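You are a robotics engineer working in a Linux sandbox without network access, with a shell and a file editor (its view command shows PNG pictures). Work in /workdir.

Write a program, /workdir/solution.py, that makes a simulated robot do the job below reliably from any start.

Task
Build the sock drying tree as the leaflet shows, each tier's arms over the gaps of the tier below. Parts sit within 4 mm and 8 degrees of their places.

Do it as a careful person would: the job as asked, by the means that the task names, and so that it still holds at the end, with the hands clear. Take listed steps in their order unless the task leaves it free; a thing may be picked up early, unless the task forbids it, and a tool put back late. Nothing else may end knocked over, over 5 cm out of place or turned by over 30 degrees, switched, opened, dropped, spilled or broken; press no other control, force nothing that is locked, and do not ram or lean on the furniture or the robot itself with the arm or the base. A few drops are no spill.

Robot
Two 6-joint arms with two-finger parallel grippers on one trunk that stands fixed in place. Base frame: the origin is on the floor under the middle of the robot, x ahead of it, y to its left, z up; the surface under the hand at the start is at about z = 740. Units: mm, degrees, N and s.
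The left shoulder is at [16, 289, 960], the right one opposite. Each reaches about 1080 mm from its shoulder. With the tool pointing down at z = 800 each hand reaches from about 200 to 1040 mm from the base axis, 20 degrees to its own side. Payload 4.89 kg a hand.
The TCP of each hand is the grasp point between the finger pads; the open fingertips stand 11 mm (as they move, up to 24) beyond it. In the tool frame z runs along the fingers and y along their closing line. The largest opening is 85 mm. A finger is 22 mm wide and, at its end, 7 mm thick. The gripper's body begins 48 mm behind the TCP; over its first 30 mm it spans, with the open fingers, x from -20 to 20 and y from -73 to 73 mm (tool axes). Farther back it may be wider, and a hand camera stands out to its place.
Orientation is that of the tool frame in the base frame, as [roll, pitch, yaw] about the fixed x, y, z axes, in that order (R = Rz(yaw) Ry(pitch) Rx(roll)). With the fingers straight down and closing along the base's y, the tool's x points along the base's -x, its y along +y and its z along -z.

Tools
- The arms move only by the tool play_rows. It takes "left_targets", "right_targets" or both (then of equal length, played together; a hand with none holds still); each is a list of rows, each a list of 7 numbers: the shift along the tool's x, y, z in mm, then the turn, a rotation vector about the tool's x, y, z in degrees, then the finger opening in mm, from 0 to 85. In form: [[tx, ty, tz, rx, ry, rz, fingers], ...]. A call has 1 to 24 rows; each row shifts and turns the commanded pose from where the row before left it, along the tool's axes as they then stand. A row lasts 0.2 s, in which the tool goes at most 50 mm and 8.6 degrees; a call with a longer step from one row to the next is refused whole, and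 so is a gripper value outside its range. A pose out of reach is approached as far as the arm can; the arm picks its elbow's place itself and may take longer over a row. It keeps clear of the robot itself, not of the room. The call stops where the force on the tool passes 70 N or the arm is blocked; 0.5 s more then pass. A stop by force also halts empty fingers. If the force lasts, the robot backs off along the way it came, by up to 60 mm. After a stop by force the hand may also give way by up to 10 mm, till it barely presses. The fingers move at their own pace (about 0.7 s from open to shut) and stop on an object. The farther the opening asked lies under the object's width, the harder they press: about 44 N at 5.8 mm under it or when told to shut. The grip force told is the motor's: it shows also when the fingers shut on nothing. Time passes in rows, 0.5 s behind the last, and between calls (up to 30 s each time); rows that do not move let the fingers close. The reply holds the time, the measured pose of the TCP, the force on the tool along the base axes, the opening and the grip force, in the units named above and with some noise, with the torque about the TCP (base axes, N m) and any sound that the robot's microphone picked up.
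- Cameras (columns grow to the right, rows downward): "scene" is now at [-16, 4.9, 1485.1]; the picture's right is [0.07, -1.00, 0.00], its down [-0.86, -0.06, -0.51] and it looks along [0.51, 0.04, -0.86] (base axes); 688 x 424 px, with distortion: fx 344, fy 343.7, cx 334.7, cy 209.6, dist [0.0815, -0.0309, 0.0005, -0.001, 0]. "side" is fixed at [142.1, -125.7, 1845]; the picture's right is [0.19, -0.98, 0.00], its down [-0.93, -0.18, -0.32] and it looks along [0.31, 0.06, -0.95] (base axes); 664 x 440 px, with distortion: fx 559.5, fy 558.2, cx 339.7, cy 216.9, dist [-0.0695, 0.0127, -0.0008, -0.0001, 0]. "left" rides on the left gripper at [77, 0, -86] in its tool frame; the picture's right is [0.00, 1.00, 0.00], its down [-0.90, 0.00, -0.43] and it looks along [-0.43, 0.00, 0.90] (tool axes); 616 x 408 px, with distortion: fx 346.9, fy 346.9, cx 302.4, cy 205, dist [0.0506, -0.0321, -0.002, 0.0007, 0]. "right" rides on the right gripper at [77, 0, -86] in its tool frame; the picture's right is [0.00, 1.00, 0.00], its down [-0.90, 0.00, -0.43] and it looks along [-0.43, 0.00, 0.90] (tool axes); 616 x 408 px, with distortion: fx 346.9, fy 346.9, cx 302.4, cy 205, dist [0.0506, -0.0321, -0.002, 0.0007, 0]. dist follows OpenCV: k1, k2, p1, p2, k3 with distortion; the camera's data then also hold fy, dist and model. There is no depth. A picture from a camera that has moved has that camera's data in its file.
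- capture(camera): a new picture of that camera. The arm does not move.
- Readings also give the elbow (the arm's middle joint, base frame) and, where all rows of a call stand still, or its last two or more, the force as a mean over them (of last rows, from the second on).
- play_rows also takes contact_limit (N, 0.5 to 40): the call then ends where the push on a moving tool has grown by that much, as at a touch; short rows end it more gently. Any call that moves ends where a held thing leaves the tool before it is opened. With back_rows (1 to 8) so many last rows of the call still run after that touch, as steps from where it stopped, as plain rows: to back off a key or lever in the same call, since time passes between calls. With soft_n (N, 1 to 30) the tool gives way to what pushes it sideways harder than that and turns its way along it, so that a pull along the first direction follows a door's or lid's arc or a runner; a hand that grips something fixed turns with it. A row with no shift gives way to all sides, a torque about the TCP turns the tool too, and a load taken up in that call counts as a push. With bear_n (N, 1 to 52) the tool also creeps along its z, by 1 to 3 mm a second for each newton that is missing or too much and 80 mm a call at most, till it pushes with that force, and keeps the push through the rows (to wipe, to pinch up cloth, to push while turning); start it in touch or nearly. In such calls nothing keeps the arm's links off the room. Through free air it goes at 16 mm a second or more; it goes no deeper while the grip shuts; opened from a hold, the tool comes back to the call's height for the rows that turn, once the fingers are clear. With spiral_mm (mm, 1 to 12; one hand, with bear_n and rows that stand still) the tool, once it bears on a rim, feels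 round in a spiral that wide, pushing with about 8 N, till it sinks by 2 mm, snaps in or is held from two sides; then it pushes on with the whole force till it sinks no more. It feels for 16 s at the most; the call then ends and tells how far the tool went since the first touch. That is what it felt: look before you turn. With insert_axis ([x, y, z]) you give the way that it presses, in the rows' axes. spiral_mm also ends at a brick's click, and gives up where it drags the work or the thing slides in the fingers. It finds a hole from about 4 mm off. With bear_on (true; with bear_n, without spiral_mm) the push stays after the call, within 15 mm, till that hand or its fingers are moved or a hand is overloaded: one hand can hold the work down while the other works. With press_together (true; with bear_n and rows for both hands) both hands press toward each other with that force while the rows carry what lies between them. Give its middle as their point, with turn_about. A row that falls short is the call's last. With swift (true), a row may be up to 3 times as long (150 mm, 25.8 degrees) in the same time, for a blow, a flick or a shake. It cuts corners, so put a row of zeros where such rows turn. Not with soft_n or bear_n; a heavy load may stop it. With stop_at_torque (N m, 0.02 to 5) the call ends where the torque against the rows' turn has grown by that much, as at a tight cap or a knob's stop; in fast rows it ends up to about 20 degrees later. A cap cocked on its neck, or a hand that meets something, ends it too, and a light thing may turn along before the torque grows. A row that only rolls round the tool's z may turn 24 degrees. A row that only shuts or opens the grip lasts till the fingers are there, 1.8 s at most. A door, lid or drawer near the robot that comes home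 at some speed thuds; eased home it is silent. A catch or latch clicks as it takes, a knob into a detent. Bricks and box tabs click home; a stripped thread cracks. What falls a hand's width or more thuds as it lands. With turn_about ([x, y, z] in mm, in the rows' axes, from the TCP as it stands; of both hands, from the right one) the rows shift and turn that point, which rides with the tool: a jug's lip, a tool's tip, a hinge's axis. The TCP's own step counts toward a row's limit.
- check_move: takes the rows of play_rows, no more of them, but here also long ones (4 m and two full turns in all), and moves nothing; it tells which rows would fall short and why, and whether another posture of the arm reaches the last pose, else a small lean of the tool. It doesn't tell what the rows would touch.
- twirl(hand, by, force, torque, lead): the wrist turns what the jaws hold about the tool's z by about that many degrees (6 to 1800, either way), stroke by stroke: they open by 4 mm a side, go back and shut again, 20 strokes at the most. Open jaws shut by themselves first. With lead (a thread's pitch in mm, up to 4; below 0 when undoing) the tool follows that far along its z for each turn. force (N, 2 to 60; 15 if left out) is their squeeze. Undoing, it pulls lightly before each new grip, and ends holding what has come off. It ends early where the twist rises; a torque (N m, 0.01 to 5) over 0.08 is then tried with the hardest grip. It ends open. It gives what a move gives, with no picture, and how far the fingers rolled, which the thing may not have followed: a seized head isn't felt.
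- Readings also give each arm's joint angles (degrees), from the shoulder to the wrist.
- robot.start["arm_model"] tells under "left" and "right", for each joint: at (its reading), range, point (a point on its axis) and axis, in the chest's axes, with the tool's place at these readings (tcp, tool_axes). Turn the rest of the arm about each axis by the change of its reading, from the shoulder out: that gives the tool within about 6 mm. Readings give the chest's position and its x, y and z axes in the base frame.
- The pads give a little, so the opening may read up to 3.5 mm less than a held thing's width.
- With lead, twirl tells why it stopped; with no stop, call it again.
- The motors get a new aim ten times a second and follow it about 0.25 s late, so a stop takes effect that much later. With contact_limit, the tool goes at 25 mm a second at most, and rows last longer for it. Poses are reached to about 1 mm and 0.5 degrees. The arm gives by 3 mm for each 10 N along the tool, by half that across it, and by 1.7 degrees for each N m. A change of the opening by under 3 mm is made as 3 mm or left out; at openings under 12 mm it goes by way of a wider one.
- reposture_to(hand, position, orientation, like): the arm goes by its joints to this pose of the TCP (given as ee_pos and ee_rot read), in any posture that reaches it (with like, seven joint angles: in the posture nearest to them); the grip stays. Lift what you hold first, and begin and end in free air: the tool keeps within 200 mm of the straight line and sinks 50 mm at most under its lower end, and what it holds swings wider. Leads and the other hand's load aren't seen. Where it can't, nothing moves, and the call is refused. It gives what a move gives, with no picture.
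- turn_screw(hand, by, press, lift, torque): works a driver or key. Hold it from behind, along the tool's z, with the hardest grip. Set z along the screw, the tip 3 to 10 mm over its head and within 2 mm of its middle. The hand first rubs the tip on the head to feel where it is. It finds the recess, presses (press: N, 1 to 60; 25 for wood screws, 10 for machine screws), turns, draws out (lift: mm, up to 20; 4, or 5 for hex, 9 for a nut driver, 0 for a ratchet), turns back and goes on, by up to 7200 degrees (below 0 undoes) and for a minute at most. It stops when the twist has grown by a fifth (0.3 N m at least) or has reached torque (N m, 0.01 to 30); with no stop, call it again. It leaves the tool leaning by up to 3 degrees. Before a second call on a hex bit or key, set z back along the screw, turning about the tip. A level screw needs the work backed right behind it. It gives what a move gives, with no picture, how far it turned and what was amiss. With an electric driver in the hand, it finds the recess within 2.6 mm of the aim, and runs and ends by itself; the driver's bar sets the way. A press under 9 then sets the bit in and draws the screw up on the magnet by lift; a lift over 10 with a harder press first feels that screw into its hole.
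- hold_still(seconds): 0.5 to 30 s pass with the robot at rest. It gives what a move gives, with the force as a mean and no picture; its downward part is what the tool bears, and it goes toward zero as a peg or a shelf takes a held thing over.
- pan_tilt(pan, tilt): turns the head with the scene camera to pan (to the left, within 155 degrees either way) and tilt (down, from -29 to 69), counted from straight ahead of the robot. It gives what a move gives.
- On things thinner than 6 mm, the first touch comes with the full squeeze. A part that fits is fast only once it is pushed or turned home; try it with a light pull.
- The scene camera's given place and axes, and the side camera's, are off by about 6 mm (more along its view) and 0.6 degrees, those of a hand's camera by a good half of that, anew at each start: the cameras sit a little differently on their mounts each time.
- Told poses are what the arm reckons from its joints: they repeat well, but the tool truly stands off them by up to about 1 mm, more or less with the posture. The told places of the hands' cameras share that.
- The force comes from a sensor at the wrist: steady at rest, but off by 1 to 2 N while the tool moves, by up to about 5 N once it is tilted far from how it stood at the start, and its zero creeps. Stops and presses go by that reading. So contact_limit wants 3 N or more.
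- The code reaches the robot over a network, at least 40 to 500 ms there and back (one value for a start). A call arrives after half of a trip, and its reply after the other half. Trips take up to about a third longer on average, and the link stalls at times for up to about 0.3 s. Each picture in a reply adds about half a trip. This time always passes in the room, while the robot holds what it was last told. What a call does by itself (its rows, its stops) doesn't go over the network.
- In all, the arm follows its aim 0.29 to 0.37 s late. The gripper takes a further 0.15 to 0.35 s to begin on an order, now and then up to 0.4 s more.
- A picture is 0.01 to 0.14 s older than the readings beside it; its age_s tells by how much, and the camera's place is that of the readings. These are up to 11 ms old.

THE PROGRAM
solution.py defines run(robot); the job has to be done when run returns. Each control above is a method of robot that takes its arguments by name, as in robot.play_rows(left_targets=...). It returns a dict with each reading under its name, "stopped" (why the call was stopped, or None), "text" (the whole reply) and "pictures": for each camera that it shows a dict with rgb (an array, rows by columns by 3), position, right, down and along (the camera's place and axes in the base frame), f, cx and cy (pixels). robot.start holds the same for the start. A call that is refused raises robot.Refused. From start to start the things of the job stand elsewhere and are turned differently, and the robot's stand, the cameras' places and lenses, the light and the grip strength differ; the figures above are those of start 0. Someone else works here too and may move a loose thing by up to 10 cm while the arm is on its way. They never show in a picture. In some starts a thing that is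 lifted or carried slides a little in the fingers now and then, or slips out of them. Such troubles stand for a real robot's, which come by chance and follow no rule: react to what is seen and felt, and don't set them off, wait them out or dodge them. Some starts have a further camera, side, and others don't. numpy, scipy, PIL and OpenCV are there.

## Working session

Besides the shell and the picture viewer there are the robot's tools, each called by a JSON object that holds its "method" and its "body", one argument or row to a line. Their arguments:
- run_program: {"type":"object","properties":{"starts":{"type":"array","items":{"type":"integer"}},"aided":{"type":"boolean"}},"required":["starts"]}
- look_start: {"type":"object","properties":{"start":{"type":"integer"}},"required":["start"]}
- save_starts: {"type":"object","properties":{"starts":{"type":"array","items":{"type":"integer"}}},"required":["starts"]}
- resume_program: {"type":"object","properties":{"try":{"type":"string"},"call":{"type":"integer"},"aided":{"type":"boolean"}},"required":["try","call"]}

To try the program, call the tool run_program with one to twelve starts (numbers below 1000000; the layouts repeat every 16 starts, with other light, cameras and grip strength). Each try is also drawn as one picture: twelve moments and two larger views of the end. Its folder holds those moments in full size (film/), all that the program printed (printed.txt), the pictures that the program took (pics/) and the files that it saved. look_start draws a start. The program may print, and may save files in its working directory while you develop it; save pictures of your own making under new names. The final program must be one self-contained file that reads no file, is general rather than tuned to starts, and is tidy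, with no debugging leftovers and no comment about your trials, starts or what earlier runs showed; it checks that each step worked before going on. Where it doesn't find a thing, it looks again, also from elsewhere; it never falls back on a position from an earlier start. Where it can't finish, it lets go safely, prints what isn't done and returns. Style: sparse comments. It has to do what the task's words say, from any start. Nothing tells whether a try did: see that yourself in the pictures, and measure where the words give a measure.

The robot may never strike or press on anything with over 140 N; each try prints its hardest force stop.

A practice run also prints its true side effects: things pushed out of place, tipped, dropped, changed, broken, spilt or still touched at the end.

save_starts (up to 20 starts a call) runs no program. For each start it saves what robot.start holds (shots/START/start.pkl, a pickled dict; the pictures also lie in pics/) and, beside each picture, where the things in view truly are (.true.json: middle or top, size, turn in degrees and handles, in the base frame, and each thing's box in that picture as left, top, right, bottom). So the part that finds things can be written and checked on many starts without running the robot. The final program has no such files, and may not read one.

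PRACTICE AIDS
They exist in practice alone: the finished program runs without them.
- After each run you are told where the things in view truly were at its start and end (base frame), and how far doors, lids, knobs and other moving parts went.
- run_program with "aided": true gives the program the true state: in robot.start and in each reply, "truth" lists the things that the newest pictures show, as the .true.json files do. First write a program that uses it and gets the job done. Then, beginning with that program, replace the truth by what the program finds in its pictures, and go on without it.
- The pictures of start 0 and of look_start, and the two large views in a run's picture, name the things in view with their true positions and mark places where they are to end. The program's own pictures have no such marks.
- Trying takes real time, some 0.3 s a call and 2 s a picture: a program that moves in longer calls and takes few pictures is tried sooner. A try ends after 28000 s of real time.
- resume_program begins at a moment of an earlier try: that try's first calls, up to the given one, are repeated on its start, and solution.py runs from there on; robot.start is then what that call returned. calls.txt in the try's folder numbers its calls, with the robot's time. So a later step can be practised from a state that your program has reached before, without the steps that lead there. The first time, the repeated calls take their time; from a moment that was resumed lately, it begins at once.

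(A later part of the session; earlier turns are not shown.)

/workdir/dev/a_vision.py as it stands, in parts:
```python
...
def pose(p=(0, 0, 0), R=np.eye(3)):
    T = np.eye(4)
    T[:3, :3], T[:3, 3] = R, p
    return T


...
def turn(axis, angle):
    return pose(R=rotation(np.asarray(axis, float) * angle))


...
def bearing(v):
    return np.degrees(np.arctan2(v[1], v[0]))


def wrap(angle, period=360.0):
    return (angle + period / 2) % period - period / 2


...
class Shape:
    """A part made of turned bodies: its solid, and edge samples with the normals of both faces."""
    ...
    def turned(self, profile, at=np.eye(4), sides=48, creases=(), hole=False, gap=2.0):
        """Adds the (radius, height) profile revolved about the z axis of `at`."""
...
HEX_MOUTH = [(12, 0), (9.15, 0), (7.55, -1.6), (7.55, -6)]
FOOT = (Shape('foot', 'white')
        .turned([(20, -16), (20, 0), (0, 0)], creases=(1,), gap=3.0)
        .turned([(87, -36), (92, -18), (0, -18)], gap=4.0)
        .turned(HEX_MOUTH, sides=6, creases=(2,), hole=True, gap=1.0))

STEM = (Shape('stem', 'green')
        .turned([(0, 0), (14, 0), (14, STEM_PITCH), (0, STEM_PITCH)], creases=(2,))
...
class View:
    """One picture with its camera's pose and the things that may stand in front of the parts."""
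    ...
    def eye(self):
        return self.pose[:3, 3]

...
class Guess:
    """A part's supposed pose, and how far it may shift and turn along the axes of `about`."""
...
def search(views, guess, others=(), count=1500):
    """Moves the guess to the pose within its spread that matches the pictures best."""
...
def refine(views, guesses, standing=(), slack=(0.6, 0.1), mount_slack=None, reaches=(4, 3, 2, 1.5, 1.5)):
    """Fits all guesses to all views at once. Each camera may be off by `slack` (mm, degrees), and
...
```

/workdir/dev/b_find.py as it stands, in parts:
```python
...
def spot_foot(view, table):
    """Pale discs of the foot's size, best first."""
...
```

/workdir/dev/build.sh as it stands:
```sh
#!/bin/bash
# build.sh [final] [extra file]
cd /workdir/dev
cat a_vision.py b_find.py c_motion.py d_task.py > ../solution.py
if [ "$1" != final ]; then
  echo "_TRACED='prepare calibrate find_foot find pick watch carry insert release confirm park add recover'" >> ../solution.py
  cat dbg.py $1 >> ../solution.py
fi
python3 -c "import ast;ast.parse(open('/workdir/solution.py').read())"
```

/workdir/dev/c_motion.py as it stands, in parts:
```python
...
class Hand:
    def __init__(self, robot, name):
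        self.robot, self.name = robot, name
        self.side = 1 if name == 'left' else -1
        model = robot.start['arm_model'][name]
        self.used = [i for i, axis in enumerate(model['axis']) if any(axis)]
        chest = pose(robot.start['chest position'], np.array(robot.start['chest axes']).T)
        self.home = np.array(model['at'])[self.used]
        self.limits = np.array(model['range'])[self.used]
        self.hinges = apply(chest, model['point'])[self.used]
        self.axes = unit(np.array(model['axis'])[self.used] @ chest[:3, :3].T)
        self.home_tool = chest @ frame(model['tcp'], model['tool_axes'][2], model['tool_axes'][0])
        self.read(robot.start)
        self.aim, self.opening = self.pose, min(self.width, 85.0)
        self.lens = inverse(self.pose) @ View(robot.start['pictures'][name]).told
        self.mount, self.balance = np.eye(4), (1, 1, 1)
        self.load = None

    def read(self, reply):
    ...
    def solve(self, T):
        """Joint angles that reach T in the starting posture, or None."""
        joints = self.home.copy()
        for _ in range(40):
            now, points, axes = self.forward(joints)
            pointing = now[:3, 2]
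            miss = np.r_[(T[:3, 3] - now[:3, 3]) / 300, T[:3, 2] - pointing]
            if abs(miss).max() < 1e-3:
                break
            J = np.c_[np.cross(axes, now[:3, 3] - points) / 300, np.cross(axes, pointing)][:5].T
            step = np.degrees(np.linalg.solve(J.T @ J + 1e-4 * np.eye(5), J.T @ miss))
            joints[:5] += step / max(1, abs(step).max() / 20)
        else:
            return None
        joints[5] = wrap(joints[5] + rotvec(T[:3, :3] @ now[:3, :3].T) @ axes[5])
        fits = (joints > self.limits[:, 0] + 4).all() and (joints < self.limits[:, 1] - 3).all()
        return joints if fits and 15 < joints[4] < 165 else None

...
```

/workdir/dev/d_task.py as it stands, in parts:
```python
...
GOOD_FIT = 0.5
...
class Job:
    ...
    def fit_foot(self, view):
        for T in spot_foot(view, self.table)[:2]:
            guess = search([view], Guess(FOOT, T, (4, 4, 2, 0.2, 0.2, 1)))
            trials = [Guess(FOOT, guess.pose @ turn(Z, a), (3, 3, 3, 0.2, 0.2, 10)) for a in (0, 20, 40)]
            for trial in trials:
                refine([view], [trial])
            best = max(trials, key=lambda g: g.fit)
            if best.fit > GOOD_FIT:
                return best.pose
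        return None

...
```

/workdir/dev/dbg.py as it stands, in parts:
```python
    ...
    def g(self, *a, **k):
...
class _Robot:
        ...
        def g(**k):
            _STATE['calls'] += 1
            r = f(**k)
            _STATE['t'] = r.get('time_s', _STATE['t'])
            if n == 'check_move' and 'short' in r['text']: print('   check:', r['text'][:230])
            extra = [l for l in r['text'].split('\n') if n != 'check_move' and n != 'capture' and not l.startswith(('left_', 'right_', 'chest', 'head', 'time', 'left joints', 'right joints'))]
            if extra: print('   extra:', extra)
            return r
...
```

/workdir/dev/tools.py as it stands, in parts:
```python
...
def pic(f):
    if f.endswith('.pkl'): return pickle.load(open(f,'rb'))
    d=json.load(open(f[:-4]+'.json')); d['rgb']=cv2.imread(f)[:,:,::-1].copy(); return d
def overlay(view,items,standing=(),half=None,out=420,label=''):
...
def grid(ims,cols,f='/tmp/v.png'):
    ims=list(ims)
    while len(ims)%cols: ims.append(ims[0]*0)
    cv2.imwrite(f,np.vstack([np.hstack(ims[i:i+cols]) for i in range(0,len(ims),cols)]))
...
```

```bash
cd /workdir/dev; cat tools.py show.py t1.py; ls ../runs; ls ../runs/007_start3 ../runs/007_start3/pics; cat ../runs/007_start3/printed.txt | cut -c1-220
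```

```text
import sys,pickle,json,time,glob
sys.path.insert(0,'/workdir/dev')
from a_vision import *
np.set_printoptions(precision=2,suppress=True,linewidth=170)
def pic(f):
    if f.endswith('.pkl'): return pickle.load(open(f,'rb'))
    d=json.load(open(f[:-4]+'.json')); d['rgb']=cv2.imread(f)[:,:,::-1].copy(); return d
def overlay(view,items,standing=(),half=None,out=420,label=''):
    keep=view.pose; view.pose=getattr(view,'fitted',keep)
    uv=[view.pixels(view.outline(s,T,[o for o in items if o[1] is not T]+list(standing))[0]) for s,T in items]
    view.pose=keep
    a=np.vstack(uv)
    if len(a)==0: a=np.array([[0,0],view.size])
    c=(a.max(0)+a.min(0))/2; half=half or (a.max(0)-a.min(0)).max()/2+15; sc=out/2/half
    M=np.array([[-sc,0,(c[0]+half)*sc],[0,-sc,(c[1]+half)*sc]])
    im=cv2.warpAffine(np.uint8(255*np.clip(view.rgb[:,:,::-1]/255,0,1)**.8),M,(out,out),flags=cv2.INTER_CUBIC)
    for u,col in zip(uv,[(0,0,255),(255,0,255),(255,128,0)]*9):
        for p in u@M[:,:2].T+M[:,2]: cv2.circle(im,(int(p[0]*16),int(p[1]*16)),12,col,-1,cv2.LINE_AA,4)
    cv2.putText(im,label,(3,14),0,.45,(0,255,255),1)
    return im
def grid(ims,cols,f='/tmp/v.png'):
    ims=list(ims)
    while len(ims)%cols: ims.append(ims[0]*0)
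    cv2.imwrite(f,np.vstack([np.hstack(ims[i:i+cols]) for i in range(0,len(ims),cols)]))
def desc(T): return '%s yaw %.1f z %s'%(T[:3,3].round(2),bearing(T[:3,0]),T[:3,2].round(3).tolist())
exec(open('/workdir/dev/b_find.py').read())
import sys,pickle,cv2,numpy as np
def load(f):
    if f.endswith('.pkl'): return pickle.load(open(f,'rb'))['rgb'][:,:,::-1].copy()
    return cv2.imread(f)
cols=int(sys.argv[1]); sc=float(sys.argv[2]); fs=sys.argv[3:]
ims=[]
for f in fs:
    crop=None
    if '@' in f: f,c=f.split('@'); crop=list(map(int,c.split(',')))
    im=load(f)
    if crop: im=im[crop[1]:crop[3],crop[0]:crop[2]]
    im=cv2.resize(im,None,fx=sc,fy=sc,interpolation=cv2.INTER_CUBIC if sc>1 else cv2.INTER_AREA)
    import os
    if os.environ.get('FLIP'): im=im[::-1,::-1].copy()
    cv2.putText(im,f.split('/')[-1],(4,14),0,.5,(0,0,255),1); ims.append(im)
H=max(i.shape[0] for i in ims);W=max(i.shape[1] for i in ims)
ims=[cv2.copyMakeBorder(i,0,H-i.shape[0],0,W-i.shape[1],0) for i in ims]
while len(ims)%cols: ims.append(ims[0]*0)
cv2.imwrite(os.environ.get('OUT','/tmp/v.png'),np.vstack([np.hstack(ims[i:i+cols]) for i in range(0,len(ims),cols)]))
from tools import *
D='/workdir/runs/002_start0/'
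ims=[]
V=[View(pic(D+n+'.pkl')) for n in ('foot0','foot1')]
g=Guess(FOOT,pose((416,0,776))@turn(Z,80),[5,5,3,.3,.3,15]); t=time.time(); search(V,g); print(desc(g.pose),time.time()-t); refine(V,[g]); print(desc(g.pose),g.fit,g.support,time.time()-t)
ims+=[overlay(v,[(g.shape,g.pose)]) for v in V]
V=[View(pic(D+n+'.pkl')) for n in ('stem0','stem1','stem2')]
g=Guess(STEM,pose((485,238,763))@turn(Z,-60),[6,6,3,1,1,20]); t=time.time(); search(V,g); print(desc(g.pose),time.time()-t); refine(V,[g]); print(desc(g.pose),g.fit,g.support,time.time()-t)
ims+=[overlay(v,[(g.shape,g.pose)]) for v in V]
V=[View(pic(D+n+'.pkl')) for n in ('arms0','arms1','arms2')]
g=Guess(ARM,frame((306,-215,762),-Y,Z),[4,4,2,1,1,4]); t=time.time(); search(V,g); print(desc(g.pose),time.time()-t); refine(V,[g],mount_slack=(3,.3)); print(desc(g.pose),g.fit,g.support,time.time()-t)
ims+=[overlay(v,[(g.shape,g.pose)]) for v in V]
D='/workdir/runs/003_start0/'
tool=frame((413.4,3.1,860.4),-Z,heading(165.3)); sc=[(gripper(28),tool)]
V=[View(pic(D+n+'.pkl'),screens=sc) for n in ('over1','side1')]
f=Guess(FOOT,pose((413,2,776))@turn(Z,89),[3,3,1,.3,.3,3])
g=Guess(STEM,pose((413.4,3.1,860.4-62))@turn(Z,-91),[5,.7,5,1,6,3],tool@pose(12*Z))
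t=time.time(); search(V,g); print(desc(g.pose),time.time()-t); refine(V,[f,g],slack=(2,.3),reaches=(6,4,3,2,1.5,1.5)); print(desc(g.pose),g.fit,g.support,g.drift(),desc(f.pose),f.fit,time.time()-t)
ims+=[overlay(v,[(g.shape,g.pose),(f.shape,f.pose)],half=110) for v in V]
D='/workdir/runs/006_start3/'
tool=frame((430,150,1000),-Z,-X); sc=[(gripper(30),tool)]
V=[View(pic(D+n+'.pkl'),screens=sc) for n in ('f_side0',)]
g=Guess(FINIAL,pose((430,150,1000-38)),[5,3,5,1,6,3],tool@pose(18*Z)); search(V,g); refine(V,[g]); print(desc(g.pose),g.fit,g.support,g.drift())
ims+=[overlay(v,[(g.shape,g.pose)]) for v in V]
V=[View(pic(D+n+'.pkl')) for n in ('f_pre',)]
g=Guess(FINIAL,pose((335,401,757)),[5,5,2,1,1,1]); search(V,g); refine(V,[g]); print(desc(g.pose),g.fit,g.support,g.drift())
ims+=[overlay(v,[(g.shape,g.pose)]) for v in V]
grid(ims,4)
002_start0
003_start0
004_start3
005_start3
006_start3
007_start3
../runs/007_start3:
calls.txt
film
film.png
fits.pkl
pics
printed.txt
solution.py

../runs/007_start3/pics:
000_left.json
000_left.png
000_right.json
000_right.png
000_scene.json
000_scene.png
000_side.json
000_side.png
006_scene.json
006_scene.png
009_right.json
009_right.png
013_right.json
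013_right.png
017_right.json
017_right.png
021_right.json
021_right.png
025_right.json
025_right.png
028_right.json
028_right.png
> prepare t=0 call=0 cpu=1
> park right t=0 call=0 cpu=1
   play r 6  [ 450.1 -370.4 1030. ] e [ 0.1 -0.4  0. ] 0.0 F [-0.5  0.2 -0.1] w 85.2 
> park left t=2 call=2 cpu=1
   play l 11  [ 449.6  369.1 1029.6] e [-0.4 -0.9 -0.4] 0.0 F [-0.7  0.3 -0. ] w 85.2 
> find_foot right t=6 call=4 cpu=1
   play r 15  [434.1  11.2 936.8] e [ 0.2 -0.5  0.3] 0.1 F [-0.   0.4  0.2] w 85.2 
   fit#0 fit_foot foot 0.89/232 [439.4, 5.9, 772.1] d[0.9, -0.1, -1.5, 0.0, 0.2, -12.5] 
   fit#1 fit_foot foot 0.86/232 [439.3, 5.8, 772.1] d[0.9, -0.2, -1.5, 0.1, 0.2, 16.6] 
   fit#2 fit_foot foot 0.89/232 [439.3, 5.9, 772.1] d[0.8, -0.1, -1.5, 0.1, 0.2, 5.7] 
> calibrate right . t=10 call=8 cpu=2
   play r 4  [429.1   5.5 933.8] e [ 0.4 -0.1  0.4] 0.2 F [ 0.3 -0.  -0.1] w 85.2 
   fit#3 fit_foot foot 0.90/232 [439.3, 6.3, 771.7] d[0.8, -0.0, -1.6, 0.0, 0.1, -13.6] 
   fit#4 fit_foot foot 0.88/232 [439.3, 6.2, 771.7] d[0.7, -0.2, -1.7, 0.1, 0.1, 20.2] 
   fit#5 fit_foot foot 0.90/232 [439.3, 6.3, 771.7] d[0.7, -0.1, -1.7, 0.0, 0.1, 4.1] 
   play r 11  [434.8  11.1 851.4] e [-0.4 -0.6 -0. ] 0.1 F [-0.1 -0.3  0.2] w 85.2 
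   fit#6 fit_foot foot 0.89/242 [440.9, 4.2, 772.2] d[0.3, -0.6, -0.4, 0.2, 0.0, -13.2] 
   fit#7 fit_foot foot 0.83/242 [440.8, 4.2, 772.1] d[0.3, -0.6, -0.5, 0.2, -0.1, 17.0] 
   fit#8 fit_foot foot 0.86/242 [440.9, 4.2, 772.2] d[0.3, -0.6, -0.4, 0.2, -0.0, 4.7] 
   play r 15  [440.7   6.8 843. ] e [-0.2 -0.1  0.4] 0.3 F [-0.4  0.5 -0.3] w 85.2 
   fit#9 fit_foot foot 0.86/226 [440.1, 6.4, 772.2] d[0.7, 0.1, -0.5, -0.1, 0.2, -14.0] 
   fit#10 fit_foot foot 0.75/225 [440.1, 6.3, 772.2] d[0.7, 0.0, -0.5, -0.1, 0.2, 3.3] 
   fit#11 fit_foot foot 0.86/225 [440.1, 6.3, 772.2] d[0.7, 0.0, -0.5, -0.0, 0.2, 5.3] 
   play r 15  [442.2  -0.5 851.6] e [ 0.4 -0.6  0.2] 0.1 F [-0.6  0.2 -0.1] w 85.2 
   fit#12 fit_foot foot 0.84/242 [437.9, 6.3, 772.2] d[0.2, 0.5, -0.5, -0.3, -0.0, -13.3] 
   fit#13 fit_foot foot 0.84/242 [437.9, 6.3, 772.2] d[0.3, 0.5, -0.5, -0.3, 0.1, 25.0] 
   fit#14 fit_foot foot 0.84/242 [437.9, 6.3, 772.2] d[0.3, 0.5, -0.4, -0.3, 0.0, 5.8] 
   play r 11  [412.6 -68.5 865.4] e [ 0.1 -0.4 -0.1] 0.1 F [-0.   0.8  0.9] w 85.2 
   fit#15 fit_foot foot 0.74/216 [439.7, 8.4, 773.0] d[0.4, 0.6, -0.6, -0.1, 0.1, -6.4] 
   fit#16 fit_foot foot 0.76/218 [439.7, 8.4, 773.0] d[0.4, 0.6, -0.6, -0.1, 0.1, 18.7] 
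   fit#17 fit_foot foot 0.75/217 [439.7, 8.4, 773.0] d[0.4, 0.6, -0.6, -0.1, 0.1, 7.5] 
   fit#18 calibrate foot 0.84/1148 [439.2, 5.1, 775.7] d[-0.0, -1.2, 4.0, 0.0, -0.1, 2.2] mount [-0.34 -0.57 -3.92] [-0.3  -0.14 -0.03]
END t=34 calls=23 cpu=7
Traceback (most recent call last):
  File "solution.py", line 1085, in run
    _run(_Robot(robot))
    ~~~~^^^^^^^^^^^^^^^
  File "solution.py", line 992, in run
    job.prepare()
    ~~~~~~~~~~~^^
  File "solution.py", line 1051, in g
    return f(self, *a, **k)
  File "solution.py", line 771, in prepare
    foot = self.calibrate(hand, self.find_foot(hand) if not self.tree else self.tree[0][1])
  File "solution.py", line 1051, in g
    return f(self, *a, **k)
  File "solution.py", line 764, in calibrate
    hand.balance = hand.balance * white.mean() / white
                   ~~~~~~~~~~~~~^~~~~~~~~~~~~~
TypeError: can't multiply sequence by non-int of type 'numpy.float32'
```

```bash
cd /workdir/dev; python3 - <<'E'
import re
s=open('a_vision.py').read()
s=s.replace("""STEM = (Shape('stem', 'green')""","""SOCKET = Shape('socket', 'white').turned(HEX_MOUTH, sides=6, creases=(2,), hole=True, gap=0.7)

STEM = (Shape('stem', 'green')""")
open('a_vision.py','w').write(s)
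s=open('c_motion.py').read()
s=s.replace("np.eye(4), (1, 1, 1)\n        self.load","np.eye(4), np.ones(3)\n        self.load")
open('c_motion.py','w').write(s)
s=open('d_task.py').read()
old=s[s.index("            trials = [Guess(FOOT, guess.pose @ turn(Z, a)"):s.index("        return None\n\n    def find_foot")]
s=s.replace(old,"""            guess = Guess(FOOT, guess.pose, (3, 3, 3, 0.2, 0.2, 0.1))
            refine([view], [guess])
            if guess.fit > GOOD_FIT:
                trials = [Guess(SOCKET, guess.pose @ turn(Z, a), (0.4, 0.4, 0.4, 0.1, 0.1, 8)) for a in range(0, 60, 15)]
                for trial in trials:
                    refine([view], [trial], reaches=(2, 2, 1.5, 1.5))
                return max(trials, key=lambda g: g.fit).pose
""")
open('d_task.py','w').write(s)
E
cat > t3.py <<'E'
from tools import *
D='/workdir/runs/007_start3/pics/'
ims=[]
for n in ('009','013','017','021','025','028'):
    view=View(pic(D+n+'_right.png'))
    T=spot_foot(view,740)[0]
    guess = search([view], Guess(FOOT, T, (4, 4, 2, 0.2, 0.2, 1)))
    guess = Guess(FOOT, guess.pose, (3, 3, 3, 0.2, 0.2, 0.1))
    refine([view], [guess])
    trials = [Guess(SOCKET, guess.pose @ turn(Z, a), (0.4, 0.4, 0.4, 0.1, 0.1, 8)) for a in range(0, 60, 15)]
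    for trial in trials: refine([view], [trial], reaches=(2, 2, 1.5, 1.5))
    print(n,guess.fit,[(round(g.fit,2),round(wrap(bearing(g.pose[:3,0]),60),1)) for g in trials])
    b=max(trials,key=lambda g:g.fit)
    ims.append(overlay(view,[(SOCKET,b.pose)],half=45,out=330))
grid(ims,3)
E
python3 t3.py; grep -A8 -i '"foot' ../shots/3/pics/000_scene.true.json | head -30
```

```text
009 0.8634412306649931 [(np.float64(0.95), np.float64(-11.4)), (np.float64(0.62), np.float64(5.8)), (np.float64(0.94), np.float64(-15.8)), (np.float64(0.94), np.float64(-13.3))]
013 0.8540226622516739 [(np.float64(0.97), np.float64(-12.8)), (np.float64(0.57), np.float64(11.6)), (np.float64(0.95), np.float64(-16.5)), (np.float64(0.97), np.float64(-14.8))]
017 0.8118048466064713 [(np.float64(0.95), np.float64(-11.7)), (np.float64(0.43), np.float64(6.8)), (np.float64(0.89), np.float64(-15.9)), (np.float64(0.95), np.float64(-13.8))]
021 0.7648985620891756 [(np.float64(0.91), np.float64(-13.7)), (np.float64(0.34), np.float64(18.6)), (np.float64(0.9), np.float64(-15.4)), (np.float64(0.91), np.float64(-14.5))]
025 0.7563314373828163 [(np.float64(0.98), np.float64(-13.1)), (np.float64(0.35), np.float64(16.6)), (np.float64(0.98), np.float64(-13.9)), (np.float64(0.98), np.float64(-13.4))]
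028 0.7103088058572246 [(np.float64(0.95), np.float64(-9.2)), (np.float64(0.74), np.float64(25.3)), (np.float64(0.96), np.float64(-17.4)), (np.float64(0.95), np.float64(-14.0))]
{"time_s": 0.0, "things": [{"name": "drying tree foot", "centre": [439.0, 4.0, 758.0], "size": [184.0, 184.0, 36.0], "yaw": -13.0, "tilt": 0, "foot_top_z": [740.0, 776.0], "box": [332, 187, 398, 243]}, {"name": "tree stem", "centre": [532.0, 284.0, 784.0], "size": [69.0, 78.0, 78.0], "yaw": -80.0, "tilt": 0, "foot_top_z": [745.0, 823.0], "handles": [[531.0, 292.0, 812.0]], "box": [261, 156, 287, 178]}, {"name": "wooden arm", "centre": [333.0, -248.0, 762.0], "size": [18.0, 18.0, 132.0], "yaw": -180.0, "tilt": 90, "foot_top_z": [752.0, 772.0], "box": [434, 257, 489, 272]}, {"name": "wooden arm", "centre": [367.0, -248.0, 762.0], "size": [18.0, 18.0, 132.0], "yaw": 0.0, "tilt": 90, "foot_top_z": [752.0, 772.0], "box": [433, 245, 488, 259]}, {"name": "wooden arm", "centre": [399.0, -248.0, 762.0], "size": [18.0, 18.0, 132.0], "yaw": 0.0, "tilt": 90, "foot_top_z": [752.0, 772.0], "box": [433, 234, 487, 247]}, {"name": "tree stem", "centre": [447.0, 381.0, 784.0], "size": [69.0, 78.0, 78.0], "yaw": -40.0, "tilt": 0, "foot_top_z": [745.0, 823.0], "handles": [[440.0, 387.0, 812.0]], "box": [215, 174, 245, 199]}, {"name": "wooden arm", "centre": [431.0, -248.0, 762.0], "size": [18.0, 18.0, 132.0], "yaw": 0.0, "tilt": 90, "foot_top_z": [752.0, 772.0], "box": [433, 224, 486, 237]}, {"name": "wooden arm", "centre": [463.0, -248.0, 762.0], "size": [18.0, 18.0, 132.0], "yaw": 0.0, "tilt": 90, "foot_top_z": [752.0, 772.0], "box": [433, 214, 484, 226]}, {"name": "wooden arm", "centre": [493.0, -248.0, 762.0], "size": [18.0, 18.0, 132.0], "yaw": -180.0, "tilt": 90, "foot_top_z": [752.0, 772.0], "box": [433, 204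, 483, 216]}, {"name": "tree stem", "centre": [348.0, 284.0, 784.0], "size": [69.0, 78.0, 78.0], "yaw": -110.0, "tilt": 0, "foot_top_z": [745.0, 823.0], "handles": [[351.0, 291.0, 812.0]], "box": [237, 206, 267, 229]}, {"name": "wooden arm", "centre": [527.0, -248.0, 762.0], "size": [18.0, 18.0, 132.0], "yaw": 0.0, "tilt": 90, "foot_top_z": [752.0, 772.0], "box": [433, 194, 482, 206]}, {"name": "wooden arm", "centre": [559.0, -248.0, 762.0], "size": [18.0, 18.0, 132.0], "yaw": 0.0, "tilt": 90, "foot_top_z": [752.0, 772.0], "box": [433, 186, 482, 197]}, {"name": "wooden arm", "centre": [589.0, -248.0, 762.0], "size": [18.0, 18.0, 132.0], "yaw": -180.0, "tilt": 90, "foot_top_z": [752.0, 772.0], "box": [433, 178, 481, 189]}, {"name": "wooden finial", "centre": [335.0, 401.0, 767.0], "size": [30.0, 30.0, 44.0], "yaw": -90.0, "tilt": 0, "foot_top_z": [745.0, 789.0], "box": [205, 214, 220, 228]}, {"name": "grey dowel tray", "centre": [462.0, -250.0, 751.0], "size": [250.0, 310.0, 22.0], "yaw": -90.0, "tilt": 0, "foot_top_z": [740.0, 762.0], "box": [409, 172, 515, 285]}, {"name": "drying tree leaflet", "centre": [826.0, -17.0, 873.0], "size": [420.0, 193.0, 265.0], "yaw": -90.0, "tilt": 0, "foot_top_z": [740.0, 1005.0], "box": [319, 28, 479, 151]}]}
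```

View /tmp/v.png

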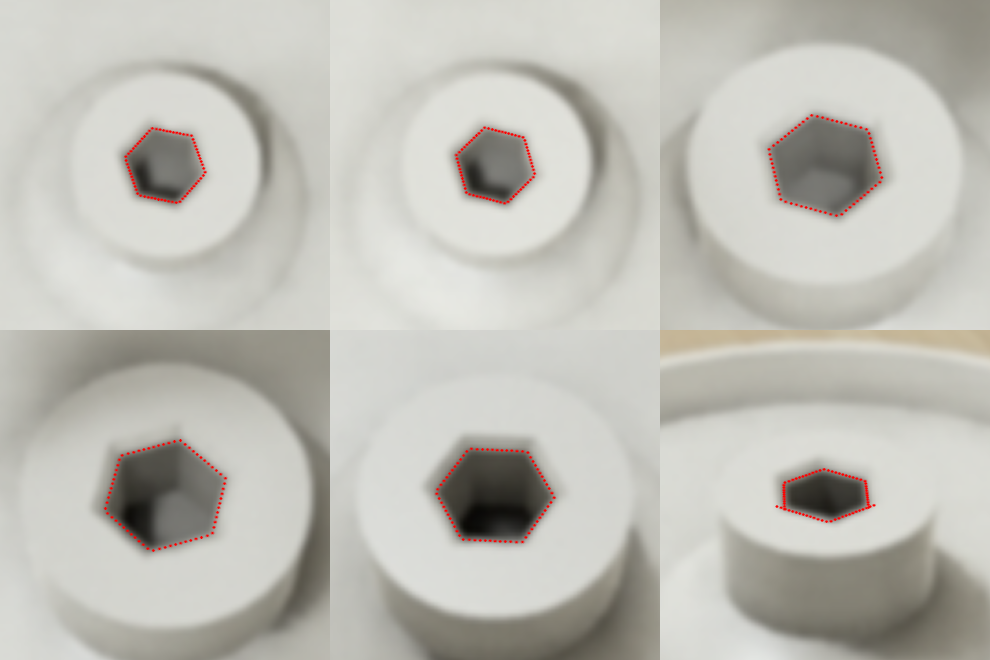

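```bash
cd /workdir/dev; ./build.sh
```

```text
(no output)
```

{"method": "run_program", "body": {
  "starts": [3]
}}

```text
start 3: the program ran to its end; ended at 280 s after 148 calls; force stops 0; side effects: tree arm is still touched; tree arm is still touched; picture: runs/008_start3/film.png
truly, at the start (base frame, mm): drying tree foot middle [439.0, 4.0, 758.0], turned -13.0 degrees; tree stem middle [532.0, 284.0, 784.0], turned -80.0 degrees; wooden arm middle [333.0, -248.0, 762.0], turned -180.0 degrees; wooden arm middle [367.0, -248.0, 762.0], turned 0.0 degrees; wooden arm middle [399.0, -248.0, 762.0], turned 0.0 degrees; tree stem middle [447.0, 381.0, 784.0], turned -40.0 degrees; wooden arm middle [431.0, -248.0, 762.0], turned 0.0 degrees; wooden arm middle [463.0, -248.0, 762.0], turned 0.0 degrees; wooden arm middle [493.0, -248.0, 762.0], turned -180.0 degrees; tree stem middle [348.0, 284.0, 784.0], turned -110.0 degrees; wooden arm middle [527.0, -248.0, 762.0], turned 0.0 degrees; wooden arm middle [559.0, -248.0, 762.0], turned 0.0 degrees; wooden arm middle [589.0, -248.0, 762.0], turned -180.0 degrees; wooden finial middle [335.0, 401.0, 767.0], turned -90.0 degrees; grey dowel tray middle [462.0, -250.0, 751.0], turned -90.0 degrees; drying tree leaflet middle [826.0, -17.0, 873.0], turned -90.0 degrees
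truly, at the end (base frame, mm): drying tree foot middle [439.0, 4.0, 758.0], turned -13.0 degrees; tree stem middle [532.0, 284.0, 784.0], turned -80.0 degrees; wooden arm middle [503.0, -15.0, 837.0], turned 167.0 degrees; wooden arm middle [416.0, 64.0, 840.0], turned -90.0 degrees; wooden arm middle [393.0, -52.0, 831.0], turned 64.0 degrees; tree stem middle [447.0, 381.0, 784.0], turned -40.0 degrees; wooden arm middle [378.0, -68.0, 865.0], turned 50.0 degrees; wooden arm middle [466.0, -248.0, 762.0], turned 0.0 degrees; wooden arm middle [498.0, -248.0, 762.0], turned 0.0 degrees; tree stem middle [433.0, -4.0, 797.0], turned -132.0 degrees; wooden arm middle [530.0, -248.0, 762.0], turned 0.0 degrees; wooden arm middle [562.0, -248.0, 762.0], turned 0.0 degrees; wooden arm middle [593.0, -248.0, 762.0], turned 180.0 degrees; wooden finial middle [335.0, 401.0, 767.0], turned -90.0 degrees; grey dowel tray middle [465.0, -250.0, 751.0], turned -90.0 degrees; grey stem tray middle [440.0, 337.0, 751.0], turned -90.0 degrees
882.2] e [-0.7 -0.4  0.6] 0.4 F [-0.3  0.5 -0.1] w 12.0 
> insert right arm/2 t=240 call=124 cpu=35
   fit#108 measure stem 0.81/390 [438.7, 4.6, 776.5] d[0.1, 0.5, 0.2, 0.2, 0.0, 0.3] | arm 0.77/117 [393.3, -42.8, 838.5] d[-0.6, 0.3, -1.8, -0.0, -0.0, 0.0] 
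   fit#109 measure stem 0.80/390 [438.7, 4.6, 776.5] d[0.1, 0.5, 0.2, 0.2, 0.0, 0.3] | arm 0.77/117 [393.3, -42.8, 838.6] d[-0.6, 0.3, -1.8, -0.0, -0.0, 0.0] 
   play r 24 {'contact_limit': 6} [391.5 -40.3 852. ] e [-0.3 -0.9  1.2] 0.5 F [-0.4  0.2  0.1] w 12.0 
> release right t=248 call=127 cpu=36
   play r 3  [391.5 -40.3 852. ] e [-0.3 -0.9  1.2] 0.4 F [-0.4  0.3  0.1] w 27.6 
   play r 8  [391.7 -40.5 927.5] e [ 0.2 -0.2  0.5] 0.0 F [-0.7  1.  -1.4] w 27.6 
> confirm right arm/2 . t=253 call=129 cpu=36
   fit#110 confirm stem 0.77/497 [439.7, 4.1, 776.3] d[1.0, -0.5, -0.2, 0.0, -0.1, 2.4] | arm 0.54/225 [413.3, -21.1, 807.7] d[0.2, 0.8, 0.1, 2.2, -1.6, -0.1] 
  !! confirm the arm does not sit in its place
  !! add the arm does not sit in its place
TROUBLE the arm does not sit in its place
> add arm/2 t=253 call=131 cpu=37
> watch left arm/2 t=253 call=131 cpu=37
   play l 4  [302.8 102.3 919.8] e [0.7 0.9 0.6] 0.4 F [-0.5  1.   0.3] w 84.8 
> pick right arm t=256 call=133 cpu=37
   play r 15  [ 432.  -257.5  832. ] e [ 0.8 -0.2 -0.4] 0.3 F [0.7 0.8 1.5] w 20.8 
   fit#111 fit_stored arm 0.87/100 [432.9, -204.8, 762.1] d[1.6, -0.1, 0.5, -0.0, -0.0, 0.3] 
   play r 5  [ 433.5 -256.9  798.2] e [ 0.7  0.5 -0.7] 0.2 F [1.2 0.6 1.4] w 20.8 
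   play r 10 {'contact_limit': 8} [ 433.6 -257.3  772.8] e [ 0.8  0.1 -0.1] 0.2 F [0.8 1.1 1.5] w 20.8 
   play r 3  [ 433.6 -257.3  772.8] e [ 0.8  0.1 -0.1] 0.2 F [0.9 1.3 2.2] w 12.0 
   play r 9  [ 433.4 -257.3  842.6] e [ 0.6  0.1 -0.3] 0.2 F [0.9 0.8 0.6] w 12.0 
> carry right arm/2 t=271 call=140 cpu=37
   play r 18  [378.3 -65.2 882.9] e [1.  0.9 2.6] 0.9 F [-1.1  2.2  4.7] w 11.6 
   play r 2  [377.4 -65.7 880.6] e [0.1 0.4 0.3] 0.3 F [-0.8  1.6  6. ] w 11.6 
> insert right arm/2 t=277 call=143 cpu=37
   fit#112 measure stem 0.39/370 [439.1, 2.9, 776.6] d[-0.6, -1.2, 0.3, -0.1, 0.2, -0.9] | arm 0.49/123 [398.0, -43.8, 837.6] d[-2.4, 0.1, 1.5, -0.2, 5.6, 0.2] 
   fit#113 measure stem 0.40/352 [438.6, 3.3, 777.0] d[-1.1, -0.8, 0.7, -0.0, 0.2, -1.1] | arm 0.51/168 [402.8, -39.5, 820.4] d[4.8, 0.9, 17.7, 1.1, 3.7, -1.2] 
  !! insert the tree is not where it was
  !! add the tree is not where it was
TROUBLE the tree is not where it was
END t=277 calls=148 cpu=39
```

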